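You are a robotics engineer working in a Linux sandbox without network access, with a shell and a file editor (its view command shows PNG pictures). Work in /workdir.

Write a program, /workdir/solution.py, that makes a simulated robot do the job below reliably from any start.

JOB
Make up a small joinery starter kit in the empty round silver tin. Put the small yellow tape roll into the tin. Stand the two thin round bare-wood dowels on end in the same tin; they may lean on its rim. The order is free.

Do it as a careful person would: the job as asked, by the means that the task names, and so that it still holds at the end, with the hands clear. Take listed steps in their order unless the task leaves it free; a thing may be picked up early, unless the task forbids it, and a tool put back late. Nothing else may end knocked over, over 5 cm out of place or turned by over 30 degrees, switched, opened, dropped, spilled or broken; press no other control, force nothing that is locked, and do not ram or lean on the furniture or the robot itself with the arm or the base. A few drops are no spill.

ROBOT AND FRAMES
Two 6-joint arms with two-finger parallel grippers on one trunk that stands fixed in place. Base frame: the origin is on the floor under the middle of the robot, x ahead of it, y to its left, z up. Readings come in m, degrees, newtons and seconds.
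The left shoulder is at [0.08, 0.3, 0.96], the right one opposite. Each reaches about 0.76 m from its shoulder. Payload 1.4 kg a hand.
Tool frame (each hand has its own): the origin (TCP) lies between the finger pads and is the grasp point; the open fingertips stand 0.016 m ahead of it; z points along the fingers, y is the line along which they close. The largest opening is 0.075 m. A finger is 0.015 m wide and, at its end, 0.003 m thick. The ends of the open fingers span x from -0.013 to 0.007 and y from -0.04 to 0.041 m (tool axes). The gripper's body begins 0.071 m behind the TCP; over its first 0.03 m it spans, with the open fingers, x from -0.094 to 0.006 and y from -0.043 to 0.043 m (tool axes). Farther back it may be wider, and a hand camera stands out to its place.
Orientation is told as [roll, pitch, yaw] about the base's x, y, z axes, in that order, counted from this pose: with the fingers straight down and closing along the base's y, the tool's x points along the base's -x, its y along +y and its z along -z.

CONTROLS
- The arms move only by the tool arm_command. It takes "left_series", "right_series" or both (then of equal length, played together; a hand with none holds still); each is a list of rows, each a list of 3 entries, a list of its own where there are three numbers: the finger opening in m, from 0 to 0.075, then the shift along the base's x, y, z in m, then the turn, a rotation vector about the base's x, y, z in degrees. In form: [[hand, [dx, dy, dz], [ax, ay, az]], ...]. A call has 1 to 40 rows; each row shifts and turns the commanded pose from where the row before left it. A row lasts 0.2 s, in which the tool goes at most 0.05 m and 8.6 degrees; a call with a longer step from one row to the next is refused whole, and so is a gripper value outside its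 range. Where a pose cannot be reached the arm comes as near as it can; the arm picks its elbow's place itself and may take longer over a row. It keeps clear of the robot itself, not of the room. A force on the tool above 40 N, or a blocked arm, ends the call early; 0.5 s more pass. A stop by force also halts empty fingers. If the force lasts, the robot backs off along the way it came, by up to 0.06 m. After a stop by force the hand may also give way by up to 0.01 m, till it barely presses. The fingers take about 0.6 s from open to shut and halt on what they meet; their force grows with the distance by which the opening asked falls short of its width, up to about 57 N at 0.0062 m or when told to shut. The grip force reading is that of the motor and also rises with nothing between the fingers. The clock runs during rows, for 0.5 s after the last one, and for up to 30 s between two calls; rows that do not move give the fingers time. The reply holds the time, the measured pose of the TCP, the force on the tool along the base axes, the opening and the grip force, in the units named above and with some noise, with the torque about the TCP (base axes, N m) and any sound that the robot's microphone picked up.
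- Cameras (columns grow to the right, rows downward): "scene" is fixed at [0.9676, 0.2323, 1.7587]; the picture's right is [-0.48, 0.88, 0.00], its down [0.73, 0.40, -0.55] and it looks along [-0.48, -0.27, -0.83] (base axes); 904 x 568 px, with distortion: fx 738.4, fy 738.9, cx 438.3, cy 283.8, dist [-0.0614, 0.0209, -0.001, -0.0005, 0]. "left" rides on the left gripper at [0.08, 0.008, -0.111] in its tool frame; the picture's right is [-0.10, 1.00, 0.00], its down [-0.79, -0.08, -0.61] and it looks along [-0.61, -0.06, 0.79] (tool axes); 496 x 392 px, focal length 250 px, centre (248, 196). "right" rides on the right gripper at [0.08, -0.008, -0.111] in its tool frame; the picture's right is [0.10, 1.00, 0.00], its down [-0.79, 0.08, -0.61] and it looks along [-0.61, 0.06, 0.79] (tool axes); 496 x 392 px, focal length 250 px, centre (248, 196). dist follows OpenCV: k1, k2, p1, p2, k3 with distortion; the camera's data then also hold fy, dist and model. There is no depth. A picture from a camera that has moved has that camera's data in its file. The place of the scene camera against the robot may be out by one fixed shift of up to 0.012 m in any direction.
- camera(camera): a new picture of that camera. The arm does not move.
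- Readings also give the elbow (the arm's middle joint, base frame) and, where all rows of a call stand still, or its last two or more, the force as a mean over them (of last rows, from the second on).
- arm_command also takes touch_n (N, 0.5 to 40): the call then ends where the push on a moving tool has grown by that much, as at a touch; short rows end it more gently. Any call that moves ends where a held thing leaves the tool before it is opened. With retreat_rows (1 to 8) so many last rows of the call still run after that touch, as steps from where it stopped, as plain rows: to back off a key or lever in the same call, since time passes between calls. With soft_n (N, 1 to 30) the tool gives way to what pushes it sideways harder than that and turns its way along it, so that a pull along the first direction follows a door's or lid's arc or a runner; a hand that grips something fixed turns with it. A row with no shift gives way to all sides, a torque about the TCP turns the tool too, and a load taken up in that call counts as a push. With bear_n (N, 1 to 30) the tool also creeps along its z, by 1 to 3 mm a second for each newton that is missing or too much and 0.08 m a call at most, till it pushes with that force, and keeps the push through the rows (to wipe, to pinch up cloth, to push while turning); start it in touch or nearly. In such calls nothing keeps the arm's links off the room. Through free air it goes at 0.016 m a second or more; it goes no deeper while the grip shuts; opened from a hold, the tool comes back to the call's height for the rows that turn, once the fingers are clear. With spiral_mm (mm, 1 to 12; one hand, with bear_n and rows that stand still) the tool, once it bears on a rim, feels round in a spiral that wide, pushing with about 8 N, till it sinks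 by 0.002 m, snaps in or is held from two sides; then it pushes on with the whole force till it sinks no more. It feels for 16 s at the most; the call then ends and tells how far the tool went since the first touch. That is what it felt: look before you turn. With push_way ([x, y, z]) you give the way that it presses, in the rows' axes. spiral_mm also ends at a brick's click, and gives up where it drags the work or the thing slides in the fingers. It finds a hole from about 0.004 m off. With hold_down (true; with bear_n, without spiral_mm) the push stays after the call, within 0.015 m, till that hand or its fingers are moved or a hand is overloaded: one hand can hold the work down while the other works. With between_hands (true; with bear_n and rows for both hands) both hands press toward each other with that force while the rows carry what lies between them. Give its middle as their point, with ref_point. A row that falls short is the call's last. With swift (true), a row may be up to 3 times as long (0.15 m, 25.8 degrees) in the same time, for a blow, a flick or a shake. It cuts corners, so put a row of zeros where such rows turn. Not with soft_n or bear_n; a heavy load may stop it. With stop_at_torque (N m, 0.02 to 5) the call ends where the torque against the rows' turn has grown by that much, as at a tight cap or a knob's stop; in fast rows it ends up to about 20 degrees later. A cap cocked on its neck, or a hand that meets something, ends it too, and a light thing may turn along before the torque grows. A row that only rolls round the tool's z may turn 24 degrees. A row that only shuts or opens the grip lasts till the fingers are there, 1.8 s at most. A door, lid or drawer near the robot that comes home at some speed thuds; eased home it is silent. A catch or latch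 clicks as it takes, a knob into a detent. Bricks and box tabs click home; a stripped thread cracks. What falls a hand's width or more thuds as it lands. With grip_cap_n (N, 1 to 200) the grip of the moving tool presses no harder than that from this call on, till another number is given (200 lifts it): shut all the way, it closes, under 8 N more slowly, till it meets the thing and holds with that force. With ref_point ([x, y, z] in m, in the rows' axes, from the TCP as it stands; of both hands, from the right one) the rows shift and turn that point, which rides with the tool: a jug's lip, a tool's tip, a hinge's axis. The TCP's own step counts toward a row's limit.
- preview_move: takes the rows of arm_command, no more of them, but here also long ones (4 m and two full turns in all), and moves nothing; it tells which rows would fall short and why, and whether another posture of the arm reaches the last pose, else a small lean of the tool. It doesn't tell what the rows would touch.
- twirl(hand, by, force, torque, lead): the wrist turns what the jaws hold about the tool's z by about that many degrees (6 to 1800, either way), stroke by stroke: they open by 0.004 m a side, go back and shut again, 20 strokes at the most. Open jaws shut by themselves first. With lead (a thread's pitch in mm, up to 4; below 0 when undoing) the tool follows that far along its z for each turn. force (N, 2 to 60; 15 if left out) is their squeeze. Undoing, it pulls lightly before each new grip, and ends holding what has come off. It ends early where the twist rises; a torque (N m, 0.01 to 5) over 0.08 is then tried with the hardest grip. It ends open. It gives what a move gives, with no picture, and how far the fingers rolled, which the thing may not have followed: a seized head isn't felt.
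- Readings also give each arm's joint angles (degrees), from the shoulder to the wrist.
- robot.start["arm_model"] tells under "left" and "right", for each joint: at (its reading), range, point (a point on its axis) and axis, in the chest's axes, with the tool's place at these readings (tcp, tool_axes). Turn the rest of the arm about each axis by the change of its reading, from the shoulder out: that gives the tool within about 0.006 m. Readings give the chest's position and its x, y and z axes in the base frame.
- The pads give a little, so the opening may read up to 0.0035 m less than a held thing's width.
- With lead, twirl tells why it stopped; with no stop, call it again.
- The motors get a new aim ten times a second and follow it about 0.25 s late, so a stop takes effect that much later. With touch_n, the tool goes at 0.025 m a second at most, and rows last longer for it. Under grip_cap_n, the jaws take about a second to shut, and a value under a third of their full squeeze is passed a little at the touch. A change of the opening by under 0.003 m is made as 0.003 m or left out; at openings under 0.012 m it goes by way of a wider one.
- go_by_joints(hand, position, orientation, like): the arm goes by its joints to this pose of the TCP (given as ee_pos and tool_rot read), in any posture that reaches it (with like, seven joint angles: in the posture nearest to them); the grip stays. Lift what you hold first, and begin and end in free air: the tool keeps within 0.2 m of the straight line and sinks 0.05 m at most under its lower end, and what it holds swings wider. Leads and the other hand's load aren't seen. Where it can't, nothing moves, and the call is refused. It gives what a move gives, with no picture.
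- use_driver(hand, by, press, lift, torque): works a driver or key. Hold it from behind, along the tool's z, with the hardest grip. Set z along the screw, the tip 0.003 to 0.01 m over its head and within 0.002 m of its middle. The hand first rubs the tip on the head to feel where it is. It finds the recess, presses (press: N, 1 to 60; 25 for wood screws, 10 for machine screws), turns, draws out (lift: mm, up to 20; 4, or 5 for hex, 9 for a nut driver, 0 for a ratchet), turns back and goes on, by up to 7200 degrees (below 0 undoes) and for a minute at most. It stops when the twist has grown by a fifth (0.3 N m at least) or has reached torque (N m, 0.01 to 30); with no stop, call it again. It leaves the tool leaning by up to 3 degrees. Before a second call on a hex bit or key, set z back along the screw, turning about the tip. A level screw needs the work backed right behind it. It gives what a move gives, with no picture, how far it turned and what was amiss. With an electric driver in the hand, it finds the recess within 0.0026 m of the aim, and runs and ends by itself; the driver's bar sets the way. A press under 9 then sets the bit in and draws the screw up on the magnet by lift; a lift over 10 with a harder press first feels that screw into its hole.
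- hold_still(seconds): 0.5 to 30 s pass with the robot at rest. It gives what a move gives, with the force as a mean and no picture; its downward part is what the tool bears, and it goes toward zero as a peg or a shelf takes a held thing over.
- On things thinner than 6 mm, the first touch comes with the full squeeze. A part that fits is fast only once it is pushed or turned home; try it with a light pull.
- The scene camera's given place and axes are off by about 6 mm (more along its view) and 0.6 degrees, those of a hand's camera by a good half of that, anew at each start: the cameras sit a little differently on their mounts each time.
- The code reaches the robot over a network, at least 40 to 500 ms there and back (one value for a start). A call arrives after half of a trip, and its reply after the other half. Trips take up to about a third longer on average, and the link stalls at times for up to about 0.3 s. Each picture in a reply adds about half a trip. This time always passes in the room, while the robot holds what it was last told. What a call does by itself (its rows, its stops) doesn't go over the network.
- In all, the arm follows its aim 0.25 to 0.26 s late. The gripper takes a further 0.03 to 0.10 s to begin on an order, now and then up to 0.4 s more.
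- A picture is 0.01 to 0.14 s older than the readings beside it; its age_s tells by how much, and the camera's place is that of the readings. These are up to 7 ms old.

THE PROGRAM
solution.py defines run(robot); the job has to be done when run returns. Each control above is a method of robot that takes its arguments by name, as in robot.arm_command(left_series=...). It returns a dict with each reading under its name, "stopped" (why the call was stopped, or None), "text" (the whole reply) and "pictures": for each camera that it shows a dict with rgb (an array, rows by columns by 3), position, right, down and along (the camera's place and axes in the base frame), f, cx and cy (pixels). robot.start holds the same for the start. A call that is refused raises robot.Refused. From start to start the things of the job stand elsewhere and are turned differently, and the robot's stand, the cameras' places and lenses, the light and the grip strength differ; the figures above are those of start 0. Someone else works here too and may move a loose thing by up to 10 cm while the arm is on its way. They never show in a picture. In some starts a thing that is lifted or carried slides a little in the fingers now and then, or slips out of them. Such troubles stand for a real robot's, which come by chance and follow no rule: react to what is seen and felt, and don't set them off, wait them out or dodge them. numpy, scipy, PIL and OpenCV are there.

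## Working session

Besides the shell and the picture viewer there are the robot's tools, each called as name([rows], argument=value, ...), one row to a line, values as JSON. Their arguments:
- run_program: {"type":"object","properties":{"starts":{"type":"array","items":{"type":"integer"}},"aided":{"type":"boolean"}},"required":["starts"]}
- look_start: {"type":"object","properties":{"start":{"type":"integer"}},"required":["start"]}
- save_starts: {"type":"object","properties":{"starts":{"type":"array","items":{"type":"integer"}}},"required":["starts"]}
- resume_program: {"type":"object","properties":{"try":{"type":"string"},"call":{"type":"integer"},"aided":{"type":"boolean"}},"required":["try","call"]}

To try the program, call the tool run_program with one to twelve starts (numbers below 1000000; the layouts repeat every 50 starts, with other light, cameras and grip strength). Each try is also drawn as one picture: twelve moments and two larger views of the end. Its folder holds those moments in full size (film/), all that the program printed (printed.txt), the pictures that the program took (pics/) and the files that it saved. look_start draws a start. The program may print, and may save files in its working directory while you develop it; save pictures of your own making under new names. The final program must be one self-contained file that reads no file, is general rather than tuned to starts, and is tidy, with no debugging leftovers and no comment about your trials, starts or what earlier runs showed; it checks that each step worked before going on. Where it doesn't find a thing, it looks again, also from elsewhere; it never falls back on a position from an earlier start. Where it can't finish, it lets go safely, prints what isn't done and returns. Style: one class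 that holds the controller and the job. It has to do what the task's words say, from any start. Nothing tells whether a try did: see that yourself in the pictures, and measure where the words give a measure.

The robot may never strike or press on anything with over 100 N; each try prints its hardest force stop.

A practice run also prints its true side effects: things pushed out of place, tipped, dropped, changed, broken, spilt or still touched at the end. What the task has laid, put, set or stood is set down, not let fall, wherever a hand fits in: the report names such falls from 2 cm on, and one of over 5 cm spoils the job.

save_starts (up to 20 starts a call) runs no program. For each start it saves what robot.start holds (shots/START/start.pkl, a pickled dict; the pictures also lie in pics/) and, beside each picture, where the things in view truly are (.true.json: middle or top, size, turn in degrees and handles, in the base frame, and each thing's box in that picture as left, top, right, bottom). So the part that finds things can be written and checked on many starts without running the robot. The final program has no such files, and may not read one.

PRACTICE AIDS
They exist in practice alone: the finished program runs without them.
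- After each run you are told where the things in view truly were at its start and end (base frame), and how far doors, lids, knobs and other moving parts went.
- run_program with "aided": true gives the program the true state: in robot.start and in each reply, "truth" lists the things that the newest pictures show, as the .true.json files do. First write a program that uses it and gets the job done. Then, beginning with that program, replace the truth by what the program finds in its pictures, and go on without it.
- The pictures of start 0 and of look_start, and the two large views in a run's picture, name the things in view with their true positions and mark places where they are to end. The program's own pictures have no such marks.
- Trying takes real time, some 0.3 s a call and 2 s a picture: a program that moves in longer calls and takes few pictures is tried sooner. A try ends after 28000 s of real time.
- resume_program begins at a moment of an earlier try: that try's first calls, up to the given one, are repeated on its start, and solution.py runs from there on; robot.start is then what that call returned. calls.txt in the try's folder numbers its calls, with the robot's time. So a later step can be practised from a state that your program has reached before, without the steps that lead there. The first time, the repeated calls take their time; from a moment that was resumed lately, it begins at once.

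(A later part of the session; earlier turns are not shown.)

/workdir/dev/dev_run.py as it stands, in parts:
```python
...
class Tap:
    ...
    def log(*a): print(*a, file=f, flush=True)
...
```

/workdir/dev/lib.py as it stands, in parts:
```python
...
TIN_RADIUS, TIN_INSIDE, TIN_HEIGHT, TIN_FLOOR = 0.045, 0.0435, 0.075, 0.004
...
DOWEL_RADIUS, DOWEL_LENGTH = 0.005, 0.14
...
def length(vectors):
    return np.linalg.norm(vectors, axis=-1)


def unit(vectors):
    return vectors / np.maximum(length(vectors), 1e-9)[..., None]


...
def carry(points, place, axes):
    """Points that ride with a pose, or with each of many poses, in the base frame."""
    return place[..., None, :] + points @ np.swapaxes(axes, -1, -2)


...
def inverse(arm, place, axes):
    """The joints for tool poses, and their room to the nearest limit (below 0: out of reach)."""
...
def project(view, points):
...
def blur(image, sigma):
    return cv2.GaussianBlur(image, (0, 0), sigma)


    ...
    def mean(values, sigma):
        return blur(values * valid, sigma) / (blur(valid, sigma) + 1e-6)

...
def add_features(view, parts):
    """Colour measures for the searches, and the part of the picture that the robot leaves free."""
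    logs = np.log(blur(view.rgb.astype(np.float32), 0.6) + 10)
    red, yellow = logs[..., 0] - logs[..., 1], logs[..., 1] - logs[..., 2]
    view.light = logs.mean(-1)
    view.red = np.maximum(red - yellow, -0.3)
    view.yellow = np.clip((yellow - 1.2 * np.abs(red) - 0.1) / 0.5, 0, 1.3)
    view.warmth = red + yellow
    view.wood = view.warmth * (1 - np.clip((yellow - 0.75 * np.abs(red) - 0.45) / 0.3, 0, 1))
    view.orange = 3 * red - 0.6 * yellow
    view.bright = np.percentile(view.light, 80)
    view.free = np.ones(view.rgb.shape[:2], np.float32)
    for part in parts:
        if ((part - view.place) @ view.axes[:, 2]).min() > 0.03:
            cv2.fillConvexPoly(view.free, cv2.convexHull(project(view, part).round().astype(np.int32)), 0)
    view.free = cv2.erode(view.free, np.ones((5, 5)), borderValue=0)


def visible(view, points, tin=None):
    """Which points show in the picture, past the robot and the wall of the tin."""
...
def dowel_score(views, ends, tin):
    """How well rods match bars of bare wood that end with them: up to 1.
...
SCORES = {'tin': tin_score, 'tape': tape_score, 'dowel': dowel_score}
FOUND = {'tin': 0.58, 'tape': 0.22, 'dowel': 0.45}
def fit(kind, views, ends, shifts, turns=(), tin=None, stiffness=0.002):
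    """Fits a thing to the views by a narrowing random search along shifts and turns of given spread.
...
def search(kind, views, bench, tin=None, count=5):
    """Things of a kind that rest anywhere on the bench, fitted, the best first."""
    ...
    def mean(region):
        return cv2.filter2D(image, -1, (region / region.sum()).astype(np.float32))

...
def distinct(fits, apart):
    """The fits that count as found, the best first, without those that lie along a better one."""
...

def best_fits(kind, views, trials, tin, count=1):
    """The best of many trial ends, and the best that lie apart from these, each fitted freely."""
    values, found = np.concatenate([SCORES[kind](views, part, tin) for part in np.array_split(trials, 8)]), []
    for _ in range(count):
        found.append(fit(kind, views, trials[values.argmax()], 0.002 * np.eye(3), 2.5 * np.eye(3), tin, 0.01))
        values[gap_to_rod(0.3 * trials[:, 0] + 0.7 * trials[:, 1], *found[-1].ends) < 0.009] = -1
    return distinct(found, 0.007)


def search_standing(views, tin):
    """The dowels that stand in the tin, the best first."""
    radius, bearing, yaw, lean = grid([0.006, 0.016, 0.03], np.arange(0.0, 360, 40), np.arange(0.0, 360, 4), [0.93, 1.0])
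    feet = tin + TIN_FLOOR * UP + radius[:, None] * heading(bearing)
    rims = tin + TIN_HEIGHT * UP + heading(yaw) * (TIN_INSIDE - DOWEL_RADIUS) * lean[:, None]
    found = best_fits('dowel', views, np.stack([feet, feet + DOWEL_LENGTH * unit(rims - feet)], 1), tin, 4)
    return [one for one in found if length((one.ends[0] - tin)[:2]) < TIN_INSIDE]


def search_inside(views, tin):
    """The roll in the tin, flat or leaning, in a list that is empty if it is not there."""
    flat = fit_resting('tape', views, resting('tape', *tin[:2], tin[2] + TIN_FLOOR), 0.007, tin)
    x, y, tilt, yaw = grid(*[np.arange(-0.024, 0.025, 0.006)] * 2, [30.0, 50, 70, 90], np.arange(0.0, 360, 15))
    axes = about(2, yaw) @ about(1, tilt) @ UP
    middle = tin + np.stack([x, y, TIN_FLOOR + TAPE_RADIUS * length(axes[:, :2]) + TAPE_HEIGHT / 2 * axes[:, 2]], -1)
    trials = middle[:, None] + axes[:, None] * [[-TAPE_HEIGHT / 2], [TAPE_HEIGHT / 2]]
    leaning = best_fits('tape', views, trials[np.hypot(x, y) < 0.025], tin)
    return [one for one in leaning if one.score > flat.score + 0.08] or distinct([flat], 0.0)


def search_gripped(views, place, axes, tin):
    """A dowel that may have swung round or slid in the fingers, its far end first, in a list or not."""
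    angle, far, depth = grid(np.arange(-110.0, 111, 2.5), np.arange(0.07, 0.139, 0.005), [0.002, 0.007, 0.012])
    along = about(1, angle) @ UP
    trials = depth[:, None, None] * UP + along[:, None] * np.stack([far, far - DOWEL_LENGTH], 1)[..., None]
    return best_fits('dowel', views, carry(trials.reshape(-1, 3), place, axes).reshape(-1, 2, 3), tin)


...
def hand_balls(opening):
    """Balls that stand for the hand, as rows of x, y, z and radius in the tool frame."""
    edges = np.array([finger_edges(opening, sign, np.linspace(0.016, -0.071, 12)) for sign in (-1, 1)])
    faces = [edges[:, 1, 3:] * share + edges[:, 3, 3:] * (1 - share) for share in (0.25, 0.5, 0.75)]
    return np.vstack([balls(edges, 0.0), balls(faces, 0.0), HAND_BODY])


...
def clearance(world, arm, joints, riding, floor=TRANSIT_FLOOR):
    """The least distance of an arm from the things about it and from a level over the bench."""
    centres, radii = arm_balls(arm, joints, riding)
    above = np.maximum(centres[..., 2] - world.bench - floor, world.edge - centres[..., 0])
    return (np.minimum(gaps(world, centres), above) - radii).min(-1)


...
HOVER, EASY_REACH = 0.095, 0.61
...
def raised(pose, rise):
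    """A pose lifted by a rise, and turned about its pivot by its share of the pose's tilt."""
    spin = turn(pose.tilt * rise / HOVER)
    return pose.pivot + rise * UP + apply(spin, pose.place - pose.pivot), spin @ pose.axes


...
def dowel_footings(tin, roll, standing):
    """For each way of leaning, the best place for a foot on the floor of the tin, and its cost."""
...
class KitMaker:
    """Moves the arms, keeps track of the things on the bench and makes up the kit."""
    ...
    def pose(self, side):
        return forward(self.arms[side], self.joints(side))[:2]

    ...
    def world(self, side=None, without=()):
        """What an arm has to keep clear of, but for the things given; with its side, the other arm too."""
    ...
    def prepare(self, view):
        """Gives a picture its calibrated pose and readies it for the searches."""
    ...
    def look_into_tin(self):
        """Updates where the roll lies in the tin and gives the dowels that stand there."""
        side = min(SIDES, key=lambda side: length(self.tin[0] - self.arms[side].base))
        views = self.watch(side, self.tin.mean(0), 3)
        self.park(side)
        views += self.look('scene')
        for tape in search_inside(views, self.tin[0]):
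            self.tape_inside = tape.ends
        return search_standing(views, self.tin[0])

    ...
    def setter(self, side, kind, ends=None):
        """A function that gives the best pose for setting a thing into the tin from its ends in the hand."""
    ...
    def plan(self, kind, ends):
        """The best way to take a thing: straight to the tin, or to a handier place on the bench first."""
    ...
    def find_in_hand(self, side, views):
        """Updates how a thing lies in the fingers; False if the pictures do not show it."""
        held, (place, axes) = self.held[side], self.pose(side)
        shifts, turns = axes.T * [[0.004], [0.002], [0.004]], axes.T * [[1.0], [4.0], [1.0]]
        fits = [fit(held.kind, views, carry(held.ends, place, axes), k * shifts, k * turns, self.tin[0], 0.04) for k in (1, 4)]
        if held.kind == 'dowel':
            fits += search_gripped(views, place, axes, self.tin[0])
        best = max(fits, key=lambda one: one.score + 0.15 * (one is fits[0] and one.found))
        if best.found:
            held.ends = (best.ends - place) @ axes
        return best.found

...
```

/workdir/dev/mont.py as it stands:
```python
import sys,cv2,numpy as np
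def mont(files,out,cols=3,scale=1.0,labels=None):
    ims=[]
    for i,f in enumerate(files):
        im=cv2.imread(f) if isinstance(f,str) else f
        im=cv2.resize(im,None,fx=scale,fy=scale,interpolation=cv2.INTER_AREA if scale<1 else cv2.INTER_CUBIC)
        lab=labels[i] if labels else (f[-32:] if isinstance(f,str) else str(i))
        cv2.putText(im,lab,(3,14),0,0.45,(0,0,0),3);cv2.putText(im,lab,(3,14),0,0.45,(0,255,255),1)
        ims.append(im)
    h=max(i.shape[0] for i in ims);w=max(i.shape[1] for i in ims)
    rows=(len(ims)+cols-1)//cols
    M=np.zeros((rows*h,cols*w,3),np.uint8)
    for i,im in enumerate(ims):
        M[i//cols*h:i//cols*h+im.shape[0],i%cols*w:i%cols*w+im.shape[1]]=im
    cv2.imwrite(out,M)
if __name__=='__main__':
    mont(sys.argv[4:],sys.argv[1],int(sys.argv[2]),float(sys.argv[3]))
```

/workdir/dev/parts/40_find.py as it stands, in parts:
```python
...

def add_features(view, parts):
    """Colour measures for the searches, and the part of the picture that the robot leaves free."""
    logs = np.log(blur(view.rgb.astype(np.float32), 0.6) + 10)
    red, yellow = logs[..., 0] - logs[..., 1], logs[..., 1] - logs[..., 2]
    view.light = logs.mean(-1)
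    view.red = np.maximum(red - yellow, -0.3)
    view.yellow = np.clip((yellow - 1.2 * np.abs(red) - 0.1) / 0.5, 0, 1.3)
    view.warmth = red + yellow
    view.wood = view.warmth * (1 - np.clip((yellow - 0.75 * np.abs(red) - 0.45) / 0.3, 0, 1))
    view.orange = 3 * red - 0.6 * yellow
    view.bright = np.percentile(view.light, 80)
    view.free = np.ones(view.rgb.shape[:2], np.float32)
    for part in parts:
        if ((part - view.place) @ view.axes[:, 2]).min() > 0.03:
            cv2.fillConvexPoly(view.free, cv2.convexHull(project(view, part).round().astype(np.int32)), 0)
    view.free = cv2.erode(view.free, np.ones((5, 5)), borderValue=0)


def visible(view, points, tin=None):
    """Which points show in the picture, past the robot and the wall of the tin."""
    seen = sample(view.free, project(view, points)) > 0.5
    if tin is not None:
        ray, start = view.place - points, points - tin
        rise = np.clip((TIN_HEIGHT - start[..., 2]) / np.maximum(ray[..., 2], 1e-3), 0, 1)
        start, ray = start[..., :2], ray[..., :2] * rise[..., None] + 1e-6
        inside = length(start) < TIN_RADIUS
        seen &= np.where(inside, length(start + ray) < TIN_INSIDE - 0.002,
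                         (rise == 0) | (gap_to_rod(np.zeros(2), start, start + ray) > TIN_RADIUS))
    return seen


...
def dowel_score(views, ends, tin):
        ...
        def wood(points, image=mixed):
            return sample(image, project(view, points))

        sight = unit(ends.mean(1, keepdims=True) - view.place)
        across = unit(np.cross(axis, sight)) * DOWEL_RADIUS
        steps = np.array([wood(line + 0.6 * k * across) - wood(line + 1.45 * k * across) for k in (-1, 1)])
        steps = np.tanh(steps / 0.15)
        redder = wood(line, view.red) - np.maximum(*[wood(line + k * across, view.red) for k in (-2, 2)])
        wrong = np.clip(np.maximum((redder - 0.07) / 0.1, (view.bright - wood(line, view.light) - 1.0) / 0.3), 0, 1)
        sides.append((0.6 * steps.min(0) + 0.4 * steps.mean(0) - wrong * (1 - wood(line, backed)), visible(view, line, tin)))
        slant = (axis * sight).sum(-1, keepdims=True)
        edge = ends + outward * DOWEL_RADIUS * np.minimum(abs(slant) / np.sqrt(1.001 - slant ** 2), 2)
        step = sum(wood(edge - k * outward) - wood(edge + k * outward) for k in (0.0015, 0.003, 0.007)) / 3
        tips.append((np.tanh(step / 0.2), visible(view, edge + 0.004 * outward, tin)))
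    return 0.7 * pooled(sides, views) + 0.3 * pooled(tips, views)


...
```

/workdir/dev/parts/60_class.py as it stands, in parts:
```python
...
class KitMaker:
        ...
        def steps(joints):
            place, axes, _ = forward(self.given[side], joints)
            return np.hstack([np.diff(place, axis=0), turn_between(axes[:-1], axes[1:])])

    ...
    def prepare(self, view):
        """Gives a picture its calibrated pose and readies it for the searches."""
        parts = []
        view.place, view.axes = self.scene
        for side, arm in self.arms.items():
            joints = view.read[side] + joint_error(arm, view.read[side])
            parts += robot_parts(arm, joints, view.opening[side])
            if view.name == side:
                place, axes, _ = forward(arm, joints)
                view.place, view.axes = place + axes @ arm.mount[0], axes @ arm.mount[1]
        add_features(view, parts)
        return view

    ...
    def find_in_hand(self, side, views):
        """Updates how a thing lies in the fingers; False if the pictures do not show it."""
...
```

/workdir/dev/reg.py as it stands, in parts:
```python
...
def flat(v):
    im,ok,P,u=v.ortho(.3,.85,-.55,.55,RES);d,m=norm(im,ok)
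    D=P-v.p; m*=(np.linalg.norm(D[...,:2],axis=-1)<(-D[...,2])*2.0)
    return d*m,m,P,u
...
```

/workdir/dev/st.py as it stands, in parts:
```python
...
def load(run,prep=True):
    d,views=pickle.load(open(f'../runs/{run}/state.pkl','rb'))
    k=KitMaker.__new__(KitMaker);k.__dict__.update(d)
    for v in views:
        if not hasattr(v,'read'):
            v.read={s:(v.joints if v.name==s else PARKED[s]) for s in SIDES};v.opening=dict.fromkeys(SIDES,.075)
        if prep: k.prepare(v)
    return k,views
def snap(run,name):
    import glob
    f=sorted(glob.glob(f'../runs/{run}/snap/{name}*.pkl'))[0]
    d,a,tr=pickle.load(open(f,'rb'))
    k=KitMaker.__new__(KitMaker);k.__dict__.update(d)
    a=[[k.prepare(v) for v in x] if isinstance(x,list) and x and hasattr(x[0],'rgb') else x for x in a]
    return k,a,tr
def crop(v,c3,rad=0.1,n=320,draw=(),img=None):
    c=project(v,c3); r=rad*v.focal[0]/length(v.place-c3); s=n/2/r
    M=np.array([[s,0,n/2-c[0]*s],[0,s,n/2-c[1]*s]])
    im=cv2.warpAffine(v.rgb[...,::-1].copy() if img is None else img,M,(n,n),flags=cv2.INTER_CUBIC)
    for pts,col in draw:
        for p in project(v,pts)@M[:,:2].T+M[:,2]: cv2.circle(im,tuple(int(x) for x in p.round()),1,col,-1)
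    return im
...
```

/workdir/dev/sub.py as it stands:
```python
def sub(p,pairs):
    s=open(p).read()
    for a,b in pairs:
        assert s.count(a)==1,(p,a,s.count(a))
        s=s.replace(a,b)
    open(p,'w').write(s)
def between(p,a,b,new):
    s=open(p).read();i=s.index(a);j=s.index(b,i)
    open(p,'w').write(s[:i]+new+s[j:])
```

```bash
cd /workdir/dev; cat > t22.py <<'E'
from st import *
import lib
k,a,tr=snap('012_start0','368_plan')
ends=k.loose['dowel'][0]
p=k.plan('dowel',ends);print(p.cost,p.side,p.grasp.key,p.grasp.cost,p.aside)
f=dowel_footings(k.tin,k.tape_inside,k.standing)
print('footing costs',np.sort(f.cost)[:20].round(1))
for d in ([0,0,0],[.003,0,0],[-.003,0,0],[0,.003,0],[0,-.003,0]):
    k2=k.tin;k.tin=k2+d
    s=k.setter('left','dowel',ends)(p.grasp.held)
    if s:
        j,room=inverse(k.arms['left'],s.place,s.axes);j2,room2=inverse(k.arms['left'],*raised(s,HOVER))
        foot=carry(p.grasp.held,s.place,s.axes)
        print(d,s.cost,room,room2,j.round(),clearance(k.world(without=[ends]),k.arms['left'],j,hand_balls(.025),-1),foot[0]-k.tin[0],unit(foot[1]-foot[0]))
    else: print(d,None)
    k.tin=k2
E
OMP_NUM_THREADS=1 python3 t22.py
```

```text
9.19602626519135 left (np.float64(180.0), np.float64(40.0), np.float64(0.115)) 1.1704591836734692 None
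footing costs [3.1 3.1 3.2 3.2 3.2 3.3 3.3 3.3 3.3 3.4 3.4 3.4 3.5 3.6 3.6 3.7 3.7 3.7 3.7 3.8]
[0, 0, 0] 8.025567081517881 5.967470710784227 4.099119457014353 [ -26.   64.  -57.   40.  -43. -112.] 0.01757113139416744 [0.027 0.024 0.004] [-0.439  0.118  0.891]
[0.003, 0, 0] None
[-0.003, 0, 0] None
[0, 0.003, 0] 7.250593147343925 5.967470710784227 4.099119457014353 [ -26.   64.  -57.   40.  -43. -112.] 0.01757113139416744 [0.027 0.021 0.004] [-0.439  0.118  0.891]
[0, -0.003, 0] None
```

```bash
cd /workdir/dev; cat > t23.py <<'E'
from st import *
k,a,tr=snap('012_start5','275_survey')
V=[(n,k.prepare(v)) for n,v in pickle.load(open('../runs/012_start5/views.pkl','rb')) if 275<n<=307]
views=[v for n,v in V]
e=k.loose['dowel'][0];print(e,k.edge)
ims=[]
for n,v in V:
    s=dowel_score([v],e[None],k.tin[0])[0];print(n,v.name,round(s,2),visible(v,e).tolist())
    if visible(v,e).any(): ims.append(crop(v,e.mean(0),0.1,300,[(e,(255,0,0))]))
for n,v in V[-4:]: ims.append(crop(v,k.tin[1],0.11,300))
mont(ims,'m.png',4,1)
E
OMP_NUM_THREADS=1 python3 t23.py
```

```text
[[0.524 0.002 0.89 ]
 [0.491 0.139 0.89 ]] 0.46249999999999614
279 scene 0.54 [True, True]
282 left 0.14 [False, False]
284 left 0.57 [False, True]
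286 left 0.67 [True, True]
291 right 0.25 [True, False]
293 right 0.0 [False, False]
295 right 0.51 [True, False]
300 right 0.51 [True, True]
303 right 0.56 [True, False]
305 right 0.42 [True, False]
307 scene 0.54 [True, True]
```

View /workdir/dev/m.png

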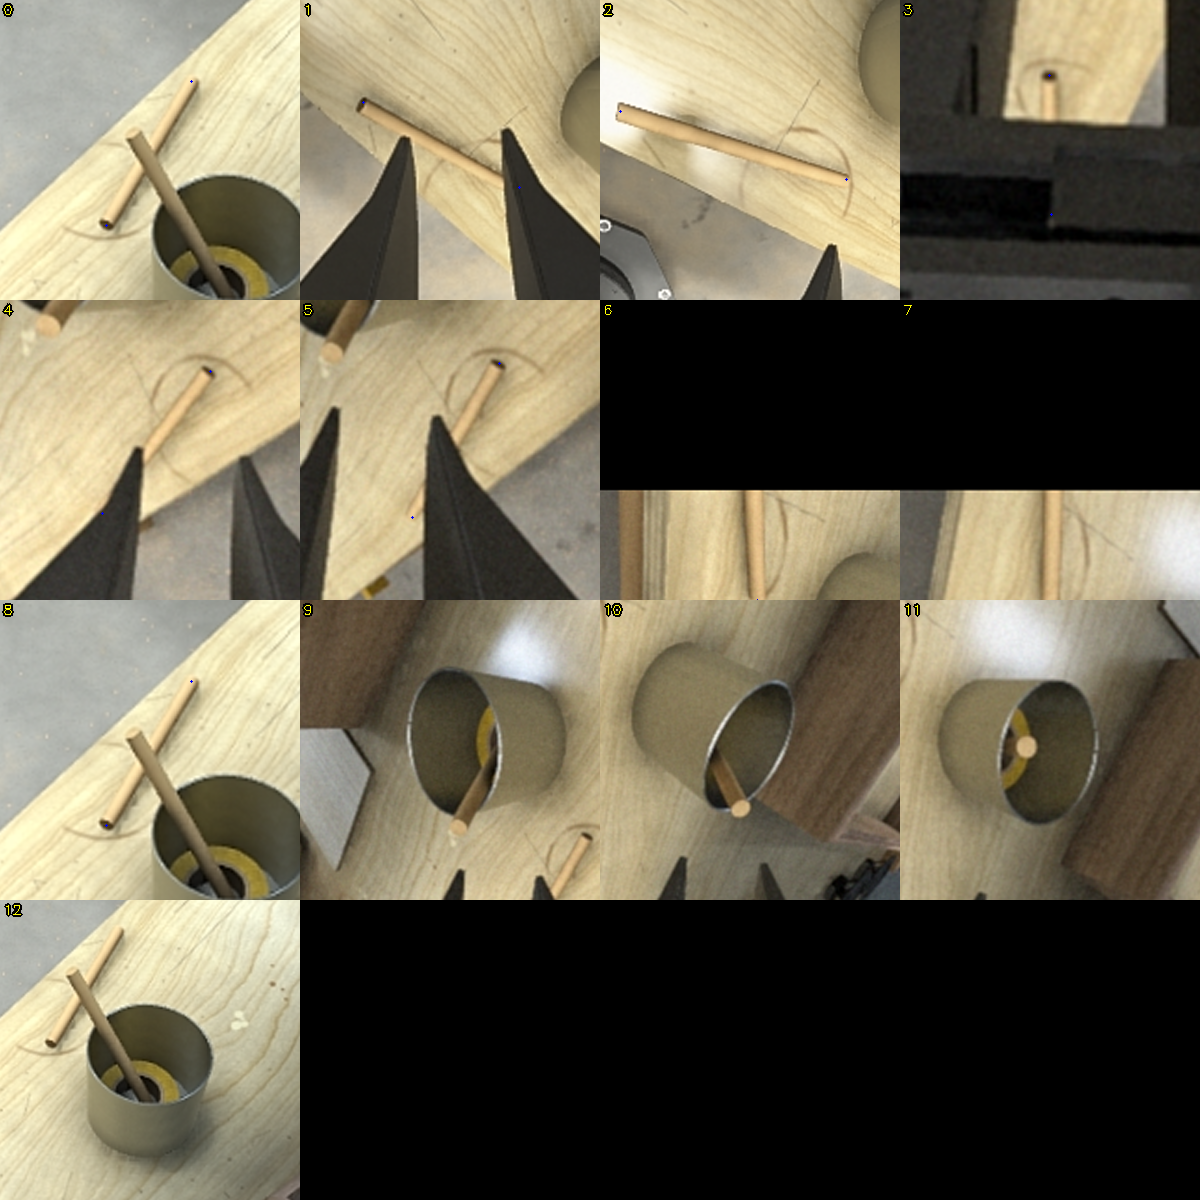

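```bash
cd /workdir/dev; ls ../runs; cat > t24.py <<'E'
from st import *
import lib,glob,os,sys
sets=[]
for run in sorted(glob.glob('../runs/01[012]_start*')):
    run=os.path.basename(run)
    if not os.path.exists(f'../runs/{run}/views.pkl'): continue
    fs=sorted(glob.glob(f'../runs/{run}/snap/*_plan.pkl'),key=lambda f:int(os.path.basename(f).split('_')[0]))
    n=int(os.path.basename(fs[0]).split('_')[0])
    d,a,tr=pickle.load(open(fs[0],'rb'));k=KitMaker.__new__(KitMaker);k.__dict__.update(d)
    V=[v for m,v in pickle.load(open(f'../runs/{run}/views.pkl','rb')) if m<=n][-7:]
    if len(k.loose['dowel'])==2: sets.append((run,k,V))
print(len(sets))
orig=lib.add_features
for (a,b) in eval(sys.argv[1]):
    def feat(view,parts):
        orig(view,parts)
        logs=np.log(blur(view.rgb.astype(np.float32),0.6)+10)
        red,yellow=logs[...,0]-logs[...,1],logs[...,1]-logs[...,2]
        view.wood=(a*red+b*yellow)*(1-np.clip((yellow-0.75*np.abs(red)-0.45)/0.3,0,1))
    lib.add_features=feat;lib.FOUND['dowel']=-1
    T,F=[],[]
    for run,k,V in sets:
        views=[k.prepare(Record(**vars(v))) for v in V]
        r=search('dowel',views,k.bench,k.tin[0])
        ok=[o for o in r if min(length(o.ends.mean(0)-e.mean(0)) for e in k.loose['dowel'])<.01]
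        T.append(min([o.score for o in ok]) if len(ok)==2 else 0);F.append(max([o.score for o in r if not any(o is x for x in ok)]+[0]))
    print((a,b),'true',np.round(T,2),'\n       false',np.round(F,2),flush=True)
E
(OMP_NUM_THREADS=1 python3 t24.py "[(1,1),(2,1),(3,0.5)]" > o1.txt &  OMP_NUM_THREADS=1 python3 t24.py "[(2,0.5),(3,0),(3,1)]" > o2.txt; wait); cat o1.txt o2.txt
```

```text
002_start4
003_start7
004_start12
004_start16
004_start4
004_start9
005_start0
005_start1
005_start16
005_start3
005_start6
006_start7
007_start0
007_start3
008_start0
008_start7
009_start0
009_start7
010_start1
010_start7
011_start0
011_start17
011_start2
011_start3
011_start4
011_start5
012_start0
012_start10
012_start3
012_start5
012_start8
012_start9
13
(1, 1) true [0.63 0.78 0.51 0.79 0.73 0.81 0.51 0.68 0.83 0.79 0.64 0.76 0.79] 
       false [0.26 0.19 0.27 0.22 0.2  0.33 0.14 0.2  0.17 0.17 0.21 0.29 0.39]
(2, 1) true [0.74 0.89 0.   0.9  0.85 0.92 0.66 0.79 0.93 0.9  0.79 0.89 0.86] 
       false [0.22 0.32 0.82 0.29 0.24 0.32 0.22 0.28 0.23 0.27 0.31 0.26 0.42]
(3, 0.5) true [0.76 0.92 0.   0.92 0.88 0.94 0.7  0.79 0.96 0.92 0.83 0.93 0.87] 
       false [0.3  0.39 0.83 0.26 0.29 0.37 0.27 0.32 0.26 0.29 0.33 0.27 0.39]
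13
(2, 0.5) true [0.67 0.84 0.   0.84 0.79 0.87 0.58 0.74 0.89 0.84 0.71 0.84 0.82] 
       false [0.29 0.32 0.78 0.3  0.24 0.35 0.22 0.28 0.21 0.27 0.31 0.24 0.28]
(3, 0) true [0.7  0.88 0.   0.88 0.83 0.91 0.64 0.69 0.92 0.88 0.77 0.89 0.84] 
       false [0.29 0.39 0.79 0.3  0.26 0.38 0.24 0.33 0.23 0.29 0.32 0.27 0.39]
(3, 1) true [0.8  0.95 0.   0.95 0.9  0.96 0.74 0.85 0.97 0.95 0.87 0.95 0.89] 
       false [0.33 0.4  0.84 0.34 0.32 0.37 0.28 0.33 0.27 0.3  0.33 0.28 0.43]
```

```bash
cd /workdir/dev; cat > e1.py <<'E'
from sub import *
P='parts/40_find.py'
between(P,"def best_fits(","def search_standing(",'''def best_fit(kind, views, trials, tin):
    """The best of many trial ends, fitted freely."""
    values = np.concatenate([SCORES[kind](views, part, tin) for part in np.array_split(trials, 8)])
    return fit(kind, views, trials[values.argmax()], 0.002 * np.eye(3), 2.5 * np.eye(3), tin, 0.01)


def hiding(views, dowels):
    """The views, with the parts that show these dowels left out."""
    views = [Record(**{**vars(view), 'free': view.free.copy()}) for view in views]
    for view in views:
        for ends in dowels:
            across = 1.3 * DOWEL_RADIUS * unit(np.cross(ends[1] - ends[0], ends[0] - view.place))
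            corners = project(view, np.vstack([ends + across, ends[::-1] - across]))
            cv2.fillConvexPoly(view.free, corners.round().astype(np.int32), 0)
    return views


''')
sub(P,[("""    found = best_fits('dowel', views, np.stack([feet, feet + DOWEL_LENGTH * unit(rims - feet)], 1), tin, 4)
    return [one for one in found if length((one.ends[0] - tin)[:2]) < TIN_INSIDE]
""","""    trials, found = np.stack([feet, feet + DOWEL_LENGTH * unit(rims - feet)], 1), []
    for _ in range(2):
        one = best_fit('dowel', hiding(views, [other.ends for other in found]), trials, tin)
        if one.found and length((one.ends[0] - tin)[:2]) < TIN_INSIDE:
            found.append(one)
    return found
"""),
("""    leaning = best_fits('tape', views, trials[np.hypot(x, y) < 0.025], tin)
    return [one for one in leaning if one.score > flat.score + 0.08] or distinct([flat], 0.0)
""","""    leaning = best_fit('tape', views, trials[np.hypot(x, y) < 0.025], tin)
    return leaning if leaning.score > flat.score + 0.08 else flat
"""),
('"""The roll in the tin, flat or leaning, in a list that is empty if it is not there."""','"""The best fit of a roll that lies or leans in the tin."""'),
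('''"""A dowel that may have swung round or slid in the fingers, its far end first, in a list or not."""''','''"""The best fit of a dowel that may have swung round or slid in the fingers, its far end first."""'''),
("return best_fits('dowel', views, carry(","return best_fit('dowel', views, carry("),
("view.wood = view.warmth * (","view.wood = (3 * red + yellow) * (")])
sub('parts/60_class.py',[("""        for tape in search_inside(views, self.tin[0]):
            self.tape_inside = tape.ends
""","""        tape = search_inside(views, self.tin[0])
        if tape.found:
            self.tape_inside = tape.ends
"""),("            fits += search_gripped(views, place, axes, self.tin[0])","            fits.append(search_gripped(views, place, axes, self.tin[0]))")])
E
python3 e1.py; ./build.sh dev_run.py
cat > t25.py <<'E'
from st import *
import lib,glob,os,sys,re,json
a,b=eval(sys.argv[1])
orig=lib.add_features
def feat(view,parts):
    orig(view,parts)
    logs=np.log(blur(view.rgb.astype(np.float32),0.6)+10)
    red,yellow=logs[...,0]-logs[...,1],logs[...,1]-logs[...,2]
    view.wood=(a*red+b*yellow)*(1-np.clip((yellow-0.75*np.abs(red)-0.45)/0.3,0,1))
lib.add_features=feat;lib.FOUND['dowel']=-1
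T,F,H=[],[],[]
def err(k,tr,ends):
    tin=[np.array(t['centre']) for t in tr if t['name'].endswith('tin')]
    if not tin: return None,None
    off=k.tin.mean(0)-tin[0]
    d=[np.array(t['centre'])+off for t in tr if t['name'].endswith('dowel')]
    e=[length(x-ends.mean(0)) for x in d]
    return (min(e),int(np.argmin(e))) if e else (None,None)
for run in sorted(glob.glob('../runs/01[012]_start*')):
    run=os.path.basename(run)
    if not os.path.exists(f'../runs/{run}/views.pkl') or run in('011_start0',): continue
    allv=pickle.load(open(f'../runs/{run}/views.pkl','rb'))
    for f in sorted(glob.glob(f'../runs/{run}/snap/*_look_into_tin.pkl'))[-3:]:
        n=int(os.path.basename(f).split('_')[0])
        d,_,tr=pickle.load(open(f,'rb'));k=KitMaker.__new__(KitMaker);k.__dict__.update(d)
        V=[]
        for m,v in allv:
            if m>n:
                V.append(k.prepare(Record(**vars(v))))
                if v.name=='scene':break
        r=search_standing(V,k.tin[0]);used=set()
        tin=[np.array(t['centre']) for t in tr if t['name'].endswith('tin')][0]
        true=sum(t['name'].endswith('dowel') and t['centre'][2]>.92 and length((np.array(t['centre'])-tin)[:2])<.05 for t in tr)
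        for o in r:
            e,i=err(k,tr,o.ends)
            if e is not None and e<.011 and i not in used: used.add(i);T.append((round(o.score,2),run[2:]+':%d'%n))
            else: F.append((round(o.score,2),run[2:]+':%d'%n,true))
        if len(used)<true: print('missed',run,n,true,[(round(o.score,2),err(k,tr,o.ends)) for o in r])
    for f in sorted(glob.glob(f'../runs/{run}/snap/*_find_in_hand.pkl'))[:8]:
        d,ar,tr=pickle.load(open(f,'rb'));k=KitMaker.__new__(KitMaker);k.__dict__.update(d)
        kind=ar[1] if isinstance(ar[1],str) else k.held[ar[0]].kind
        if kind!='dowel':continue
        V=[k.prepare(v) for v in ar[-1]]
        o=search_gripped(V,*k.pose(ar[0]),k.tin[0]);e,i=err(k,tr,o.ends)
        if e is not None:H.append((o.score,e*1e3))
print((a,b),'true',len(T),np.round(np.percentile([t[0] for t in T],[0,10,50]),2),[(float(x),y) for x,y in sorted(T)[:3]]);print(' false',[(float(x),y,z) for x,y,z in sorted(F)[::-1][:6]])
H=np.array(H);print(' hand',len(H),'score',np.percentile(H[:,0],[0,10,50]).round(2),'err',np.percentile(H[:,1],[50,75,90,100]).round(1))
E
(OMP_NUM_THREADS=1 python3 t25.py "(1,1)" > o1.txt 2>&1 &  OMP_NUM_THREADS=1 python3 t25.py "(3,1)" > o2.txt 2>&1; wait); cat o1.txt o2.txt
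```

```text
missed 010_start1 251 2 [(np.float64(0.82), (np.float64(0.0008316602775773163), 0)), (np.float64(0.64), (np.float64(0.01668676156724808), 1))]
missed 010_start1 273 2 [(np.float64(0.84), (np.float64(0.0016029124635852494), 0)), (np.float64(0.63), (np.float64(0.017393976323914585), 1))]
Traceback (most recent call last):
  File "/workdir/dev/t25.py", line 31, in <module>
    r=search_standing(V,k.tin[0]);used=set()
  File "/workdir/dev/lib.py", line 599, in search_standing
    one = best_fit('dowel', hiding(views, [other.ends for other in found]), trials, tin)
  File "/workdir/dev/lib.py", line 577, in best_fit
    values = np.concatenate([SCORES[kind](views, part, tin) for part in np.array_split(trials, 8)])
ValueError: zero-dimensional arrays cannot be concatenated
missed 010_start1 251 2 [(np.float64(0.9), (np.float64(0.0023732904771400086), 0)), (np.float64(0.64), (np.float64(0.016931874964039268), 1))]
Traceback (most recent call last):
  File "/workdir/dev/t25.py", line 31, in <module>
    r=search_standing(V,k.tin[0]);used=set()
  File "/workdir/dev/lib.py", line 599, in search_standing
    one = best_fit('dowel', hiding(views, [other.ends for other in found]), trials, tin)
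  File "/workdir/dev/lib.py", line 577, in best_fit
    values = np.concatenate([SCORES[kind](views, part, tin) for part in np.array_split(trials, 8)])
ValueError: zero-dimensional arrays cannot be concatenated
```

```bash
cd /workdir/dev; sed -i 's/^        r=search_standing(V/        if not V: continue\n        r=search_standing(V/' t25.py; sed -i "s/\[(round(o.score,2),err(k,tr,o.ends)) for o in r\]/[(round(float(o.score),2),round(float(err(k,tr,o.ends)[0]),3)) for o in r]/" t25.py
(OMP_NUM_THREADS=1 python3 t25.py "(1,1)" > o1.txt 2>&1 &  OMP_NUM_THREADS=1 python3 t25.py "(3,1)" > o2.txt 2>&1; wait); cat o1.txt o2.txt
```

```text
missed 010_start1 251 2 [(0.82, 0.001), (0.64, 0.017)]
missed 010_start1 273 2 [(0.84, 0.002), (0.63, 0.017)]
(1, 1) true 38 [0.52 0.65 0.76] [(0.52, '1_start5:307'), (0.53, '1_start5:409'), (0.58, '1_start5:343')]
 false [(0.68, '2_start9:153', 0), (0.65, '2_start8:256', np.int64(1)), (0.64, '0_start1:251', np.int64(2)), (0.63, '0_start1:273', np.int64(2)), (0.58, '2_start5:233', 0), (0.57, '1_start2:222', np.int64(1))]
 hand 58 score [0.49 0.65 0.82] err [ 3.4  5.1  8.8 26. ]
missed 010_start1 251 2 [(0.9, 0.002), (0.64, 0.017)]
(3, 1) true 39 [0.51 0.7  0.79] [(0.51, '1_start5:307'), (0.56, '1_start5:409'), (0.6, '1_start5:343')]
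 false [(0.71, '2_start9:153', 0), (0.67, '2_start8:256', np.int64(1)), (0.66, '2_start3:306', np.int64(1)), (0.64, '0_start1:251', np.int64(2)), (0.59, '1_start2:222', np.int64(1)), (0.49, '2_start3:260', np.int64(1))]
 hand 58 score [0.51 0.7  0.87] err [ 3.8  5.7 14.8 44.8]
```

```bash
cd /workdir/dev; cat > t26.py <<'E'
from st import *
import lib,sys
lib.FOUND['dowel']=-1
ims=[]
for run,n in eval(sys.argv[1]):
    k,a,tr=snap(run,'%03d_look_into'%n)
    V=[]
    for m,v in pickle.load(open(f'../runs/{run}/views.pkl','rb')):
        if m>n:
            V.append(k.prepare(v))
            if v.name=='scene':break
    r=search_standing(V,k.tin[0])
    print(run,[(round(float(o.score),2),[round(float(dowel_score([v],o.ends[None],k.tin[0])[0]),2) for v in V]) for o in r])
    for v in (V+V[-1:]*4)[:4]: ims.append(crop(v,k.tin[1],0.1,260,[(np.linspace(*o.ends,10),c) for o,c in zip(r,[(255,0,0),(0,0,255)])]))
mont(ims,'m.png',4,1)
E
OMP_NUM_THREADS=1 python3 t26.py "[('012_start9',153),('012_start8',256),('012_start3',306),('010_start1',251),('011_start5',307)]"
```

```text
012_start9 [(0.27, [0.18, 0.21, 0.66, -0.06]), (0.71, [0.1, 0.15, 0.66, -0.07])]
012_start8 [(0.79, [0.63, 0.91, 0.94, 0.85]), (0.67, [0.64, 0.04, -0.14, -0.14])]
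012_start3 [(0.79, [0.49, 0.6, 0.4, 0.96]), (0.66, [0.63, 0.59, 0.09, 0.39])]
010_start1 [(0.9, [0.9]), (0.64, [0.63])]
011_start5 [(0.51, [0.5, 0.35, 0.22, 0.74]), (0.23, [0.08, 0.43, 0.15, 0.16])]
```

View /workdir/dev/m.png

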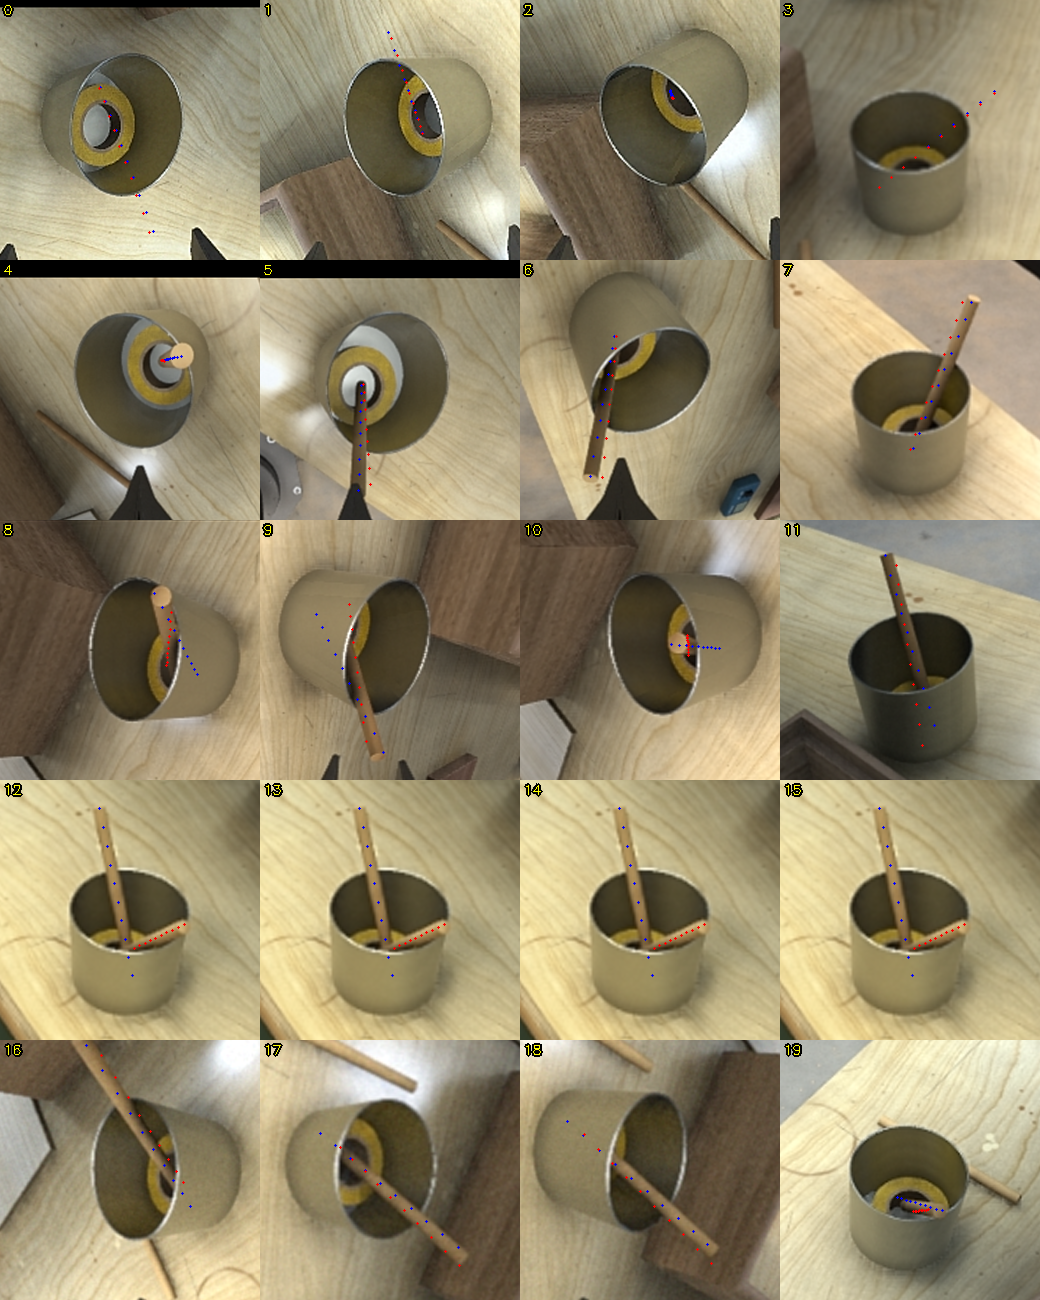

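```bash
cd /workdir/dev; cat > e1.py <<'E'
from sub import *
P='parts/40_find.py'
between(P,"def hiding(","def search_standing(",'''def painted_out(view, ends):
    """A view as it would be without a dowel."""
    across = 1.4 * DOWEL_RADIUS * unit(np.cross(ends[1] - ends[0], ends[0] - view.place))
    line = ends + [[-0.004], [0.004]] * unit(ends[1] - ends[0])
    corners = project(view, np.vstack([line + across, line[::-1] - across])).round().astype(np.int32)
    mask = cv2.fillConvexPoly(np.zeros(view.free.shape, np.uint8), corners, 1)
    view = Record(**{**vars(view), 'rgb': cv2.inpaint(view.rgb, mask, 3, cv2.INPAINT_TELEA)})
    add_colours(view)
    return view


''')
between(P,"def add_features(","def visible(",'''def add_colours(view):
    """Colour measures for the searches."""
    logs = np.log(blur(view.rgb.astype(np.float32), 0.6) + 10)
    red, yellow = logs[..., 0] - logs[..., 1], logs[..., 1] - logs[..., 2]
    view.light = logs.mean(-1)
    view.red = np.maximum(red - yellow, -0.3)
    view.yellow = np.clip((yellow - 1.2 * np.abs(red) - 0.1) / 0.5, 0, 1.3)
    view.warmth = red + yellow
    view.wood = (3 * red + yellow) * (1 - np.clip((yellow - 0.75 * np.abs(red) - 0.45) / 0.3, 0, 1))
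    view.orange = 3 * red - 0.6 * yellow
    view.bright = np.percentile(view.light, 80)


def free_part(view, parts):
    """The part of a picture that the parts of the robot leave free."""
    free = np.ones(view.rgb.shape[:2], np.float32)
    for part in parts:
        if ((part - view.place) @ view.axes[:, 2]).min() > 0.03:
            cv2.fillConvexPoly(free, cv2.convexHull(project(view, part).round().astype(np.int32)), 0)
    return cv2.erode(free, np.ones((5, 5)), borderValue=0)


''')
sub(P,[("""        one = best_fit('dowel', hiding(views, [other.ends for other in found]), trials, tin)
        if one.found and length((one.ends[0] - tin)[:2]) < TIN_INSIDE:
            found.append(one)
""","""        one = best_fit('dowel', views, trials, tin)
        if not one.found:
            break
        found.append(one)
        views = [painted_out(view, one.ends) for view in views]
"""),
("""        sides.append((0.6 * steps.min(0) + 0.4 * steps.mean(0) - wrong * (1 - wood(line, backed)), visible(view, line, tin)))
        slant = (axis * sight).sum(-1, keepdims=True)
""","""        slant = (axis * sight).sum(-1, keepdims=True)
        weight = 1 - slant[..., 0] ** 4
        sides.append((0.6 * steps.min(0) + 0.4 * steps.mean(0) - wrong * (1 - wood(line, backed)),
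                      weight * visible(view, line, tin)))
"""),
("visible(view, edge + 0.004 * outward, tin)))","weight * visible(view, edge + 0.004 * outward, tin)))")])
sub('parts/60_class.py',[("        add_features(view, parts)\n","        view.free = free_part(view, parts)\n        add_colours(view)\n")])
s=open('t25.py').read()
s=s.replace("lib.add_features","lib.add_colours").replace("def feat(view,parts):\n    orig(view,parts)","def feat(view):\n    orig(view)").replace("lib.FOUND['dowel']=-1","lib.FOUND['dowel']=.3")
s=s.replace("""        o=search_gripped(V,*k.pose(ar[0]),k.tin[0]);e,i=err(k,tr,o.ends)
        if e is not None:H.append((o.score,e*1e3))""","""        if isinstance(ar[1],str): k.held={ar[0]:Record(kind='dowel',ends=ar[2])}
        k.find_in_hand(ar[0],V);ends=carry(k.held[ar[0]].ends,*k.pose(ar[0]));e,i=err(k,tr,ends)
        if e is not None:
            H.append((dowel_score(V,ends[None],k.tin[0])[0],e*1e3))
            if e>.009: print('  hand',f[8:],[v.name for v in V],np.round(H[-1],2))""")
open('t25.py','w').write(s)
E
python3 e1.py; ./build.sh dev_run.py; (OMP_NUM_THREADS=1 python3 t25.py "(1.5,1)" > o1.txt 2>&1 &  OMP_NUM_THREADS=1 python3 t25.py "(3,1)" > o2.txt 2>&1; wait); cat o1.txt o2.txt
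```

```text
missed 010_start1 251 2 [(0.86, 0.002), (0.46, 0.015)]
missed 010_start1 273 2 [(0.87, 0.001), (0.5, 0.014)]
  hand 012_start10/snap/257_find_in_hand.pkl ['scene', 'right'] [ 0.78 14.58]
(1.5, 1) true 38 [0.54 0.69 0.82] [(0.54, '1_start5:343'), (0.55, '1_start5:409'), (0.56, '1_start5:307')]
 false [(0.5, '0_start1:273', np.int64(2)), (0.46, '0_start1:251', np.int64(2))]
 hand 58 score [0.13 0.64 0.86] err [ 2.   3.3  4.7 14.6]
missed 010_start1 251 2 [(0.9, 0.002), (0.5, 0.016)]
missed 010_start1 273 2 [(0.91, 0.001), (0.52, 0.014)]
missed 010_start7 315 2 [(0.91, 0.002), (0.77, 0.011)]
  hand 011_start5/snap/228_find_in_hand.pkl ['scene', 'right'] [ 0.31 32.61]
(3, 1) true 37 [0.54 0.67 0.84] [(0.54, '2_start8:312'), (0.57, '1_start5:409'), (0.59, '1_start5:307')]
 false [(0.77, '0_start7:315', np.int64(2)), (0.52, '0_start1:273', np.int64(2)), (0.5, '0_start1:251', np.int64(2)), (0.31, '2_start9:153', 0), (0.31, '2_start5:297', np.int64(1))]
 hand 58 score [0.31 0.66 0.89] err [ 2.2  3.7  4.9 32.6]
```

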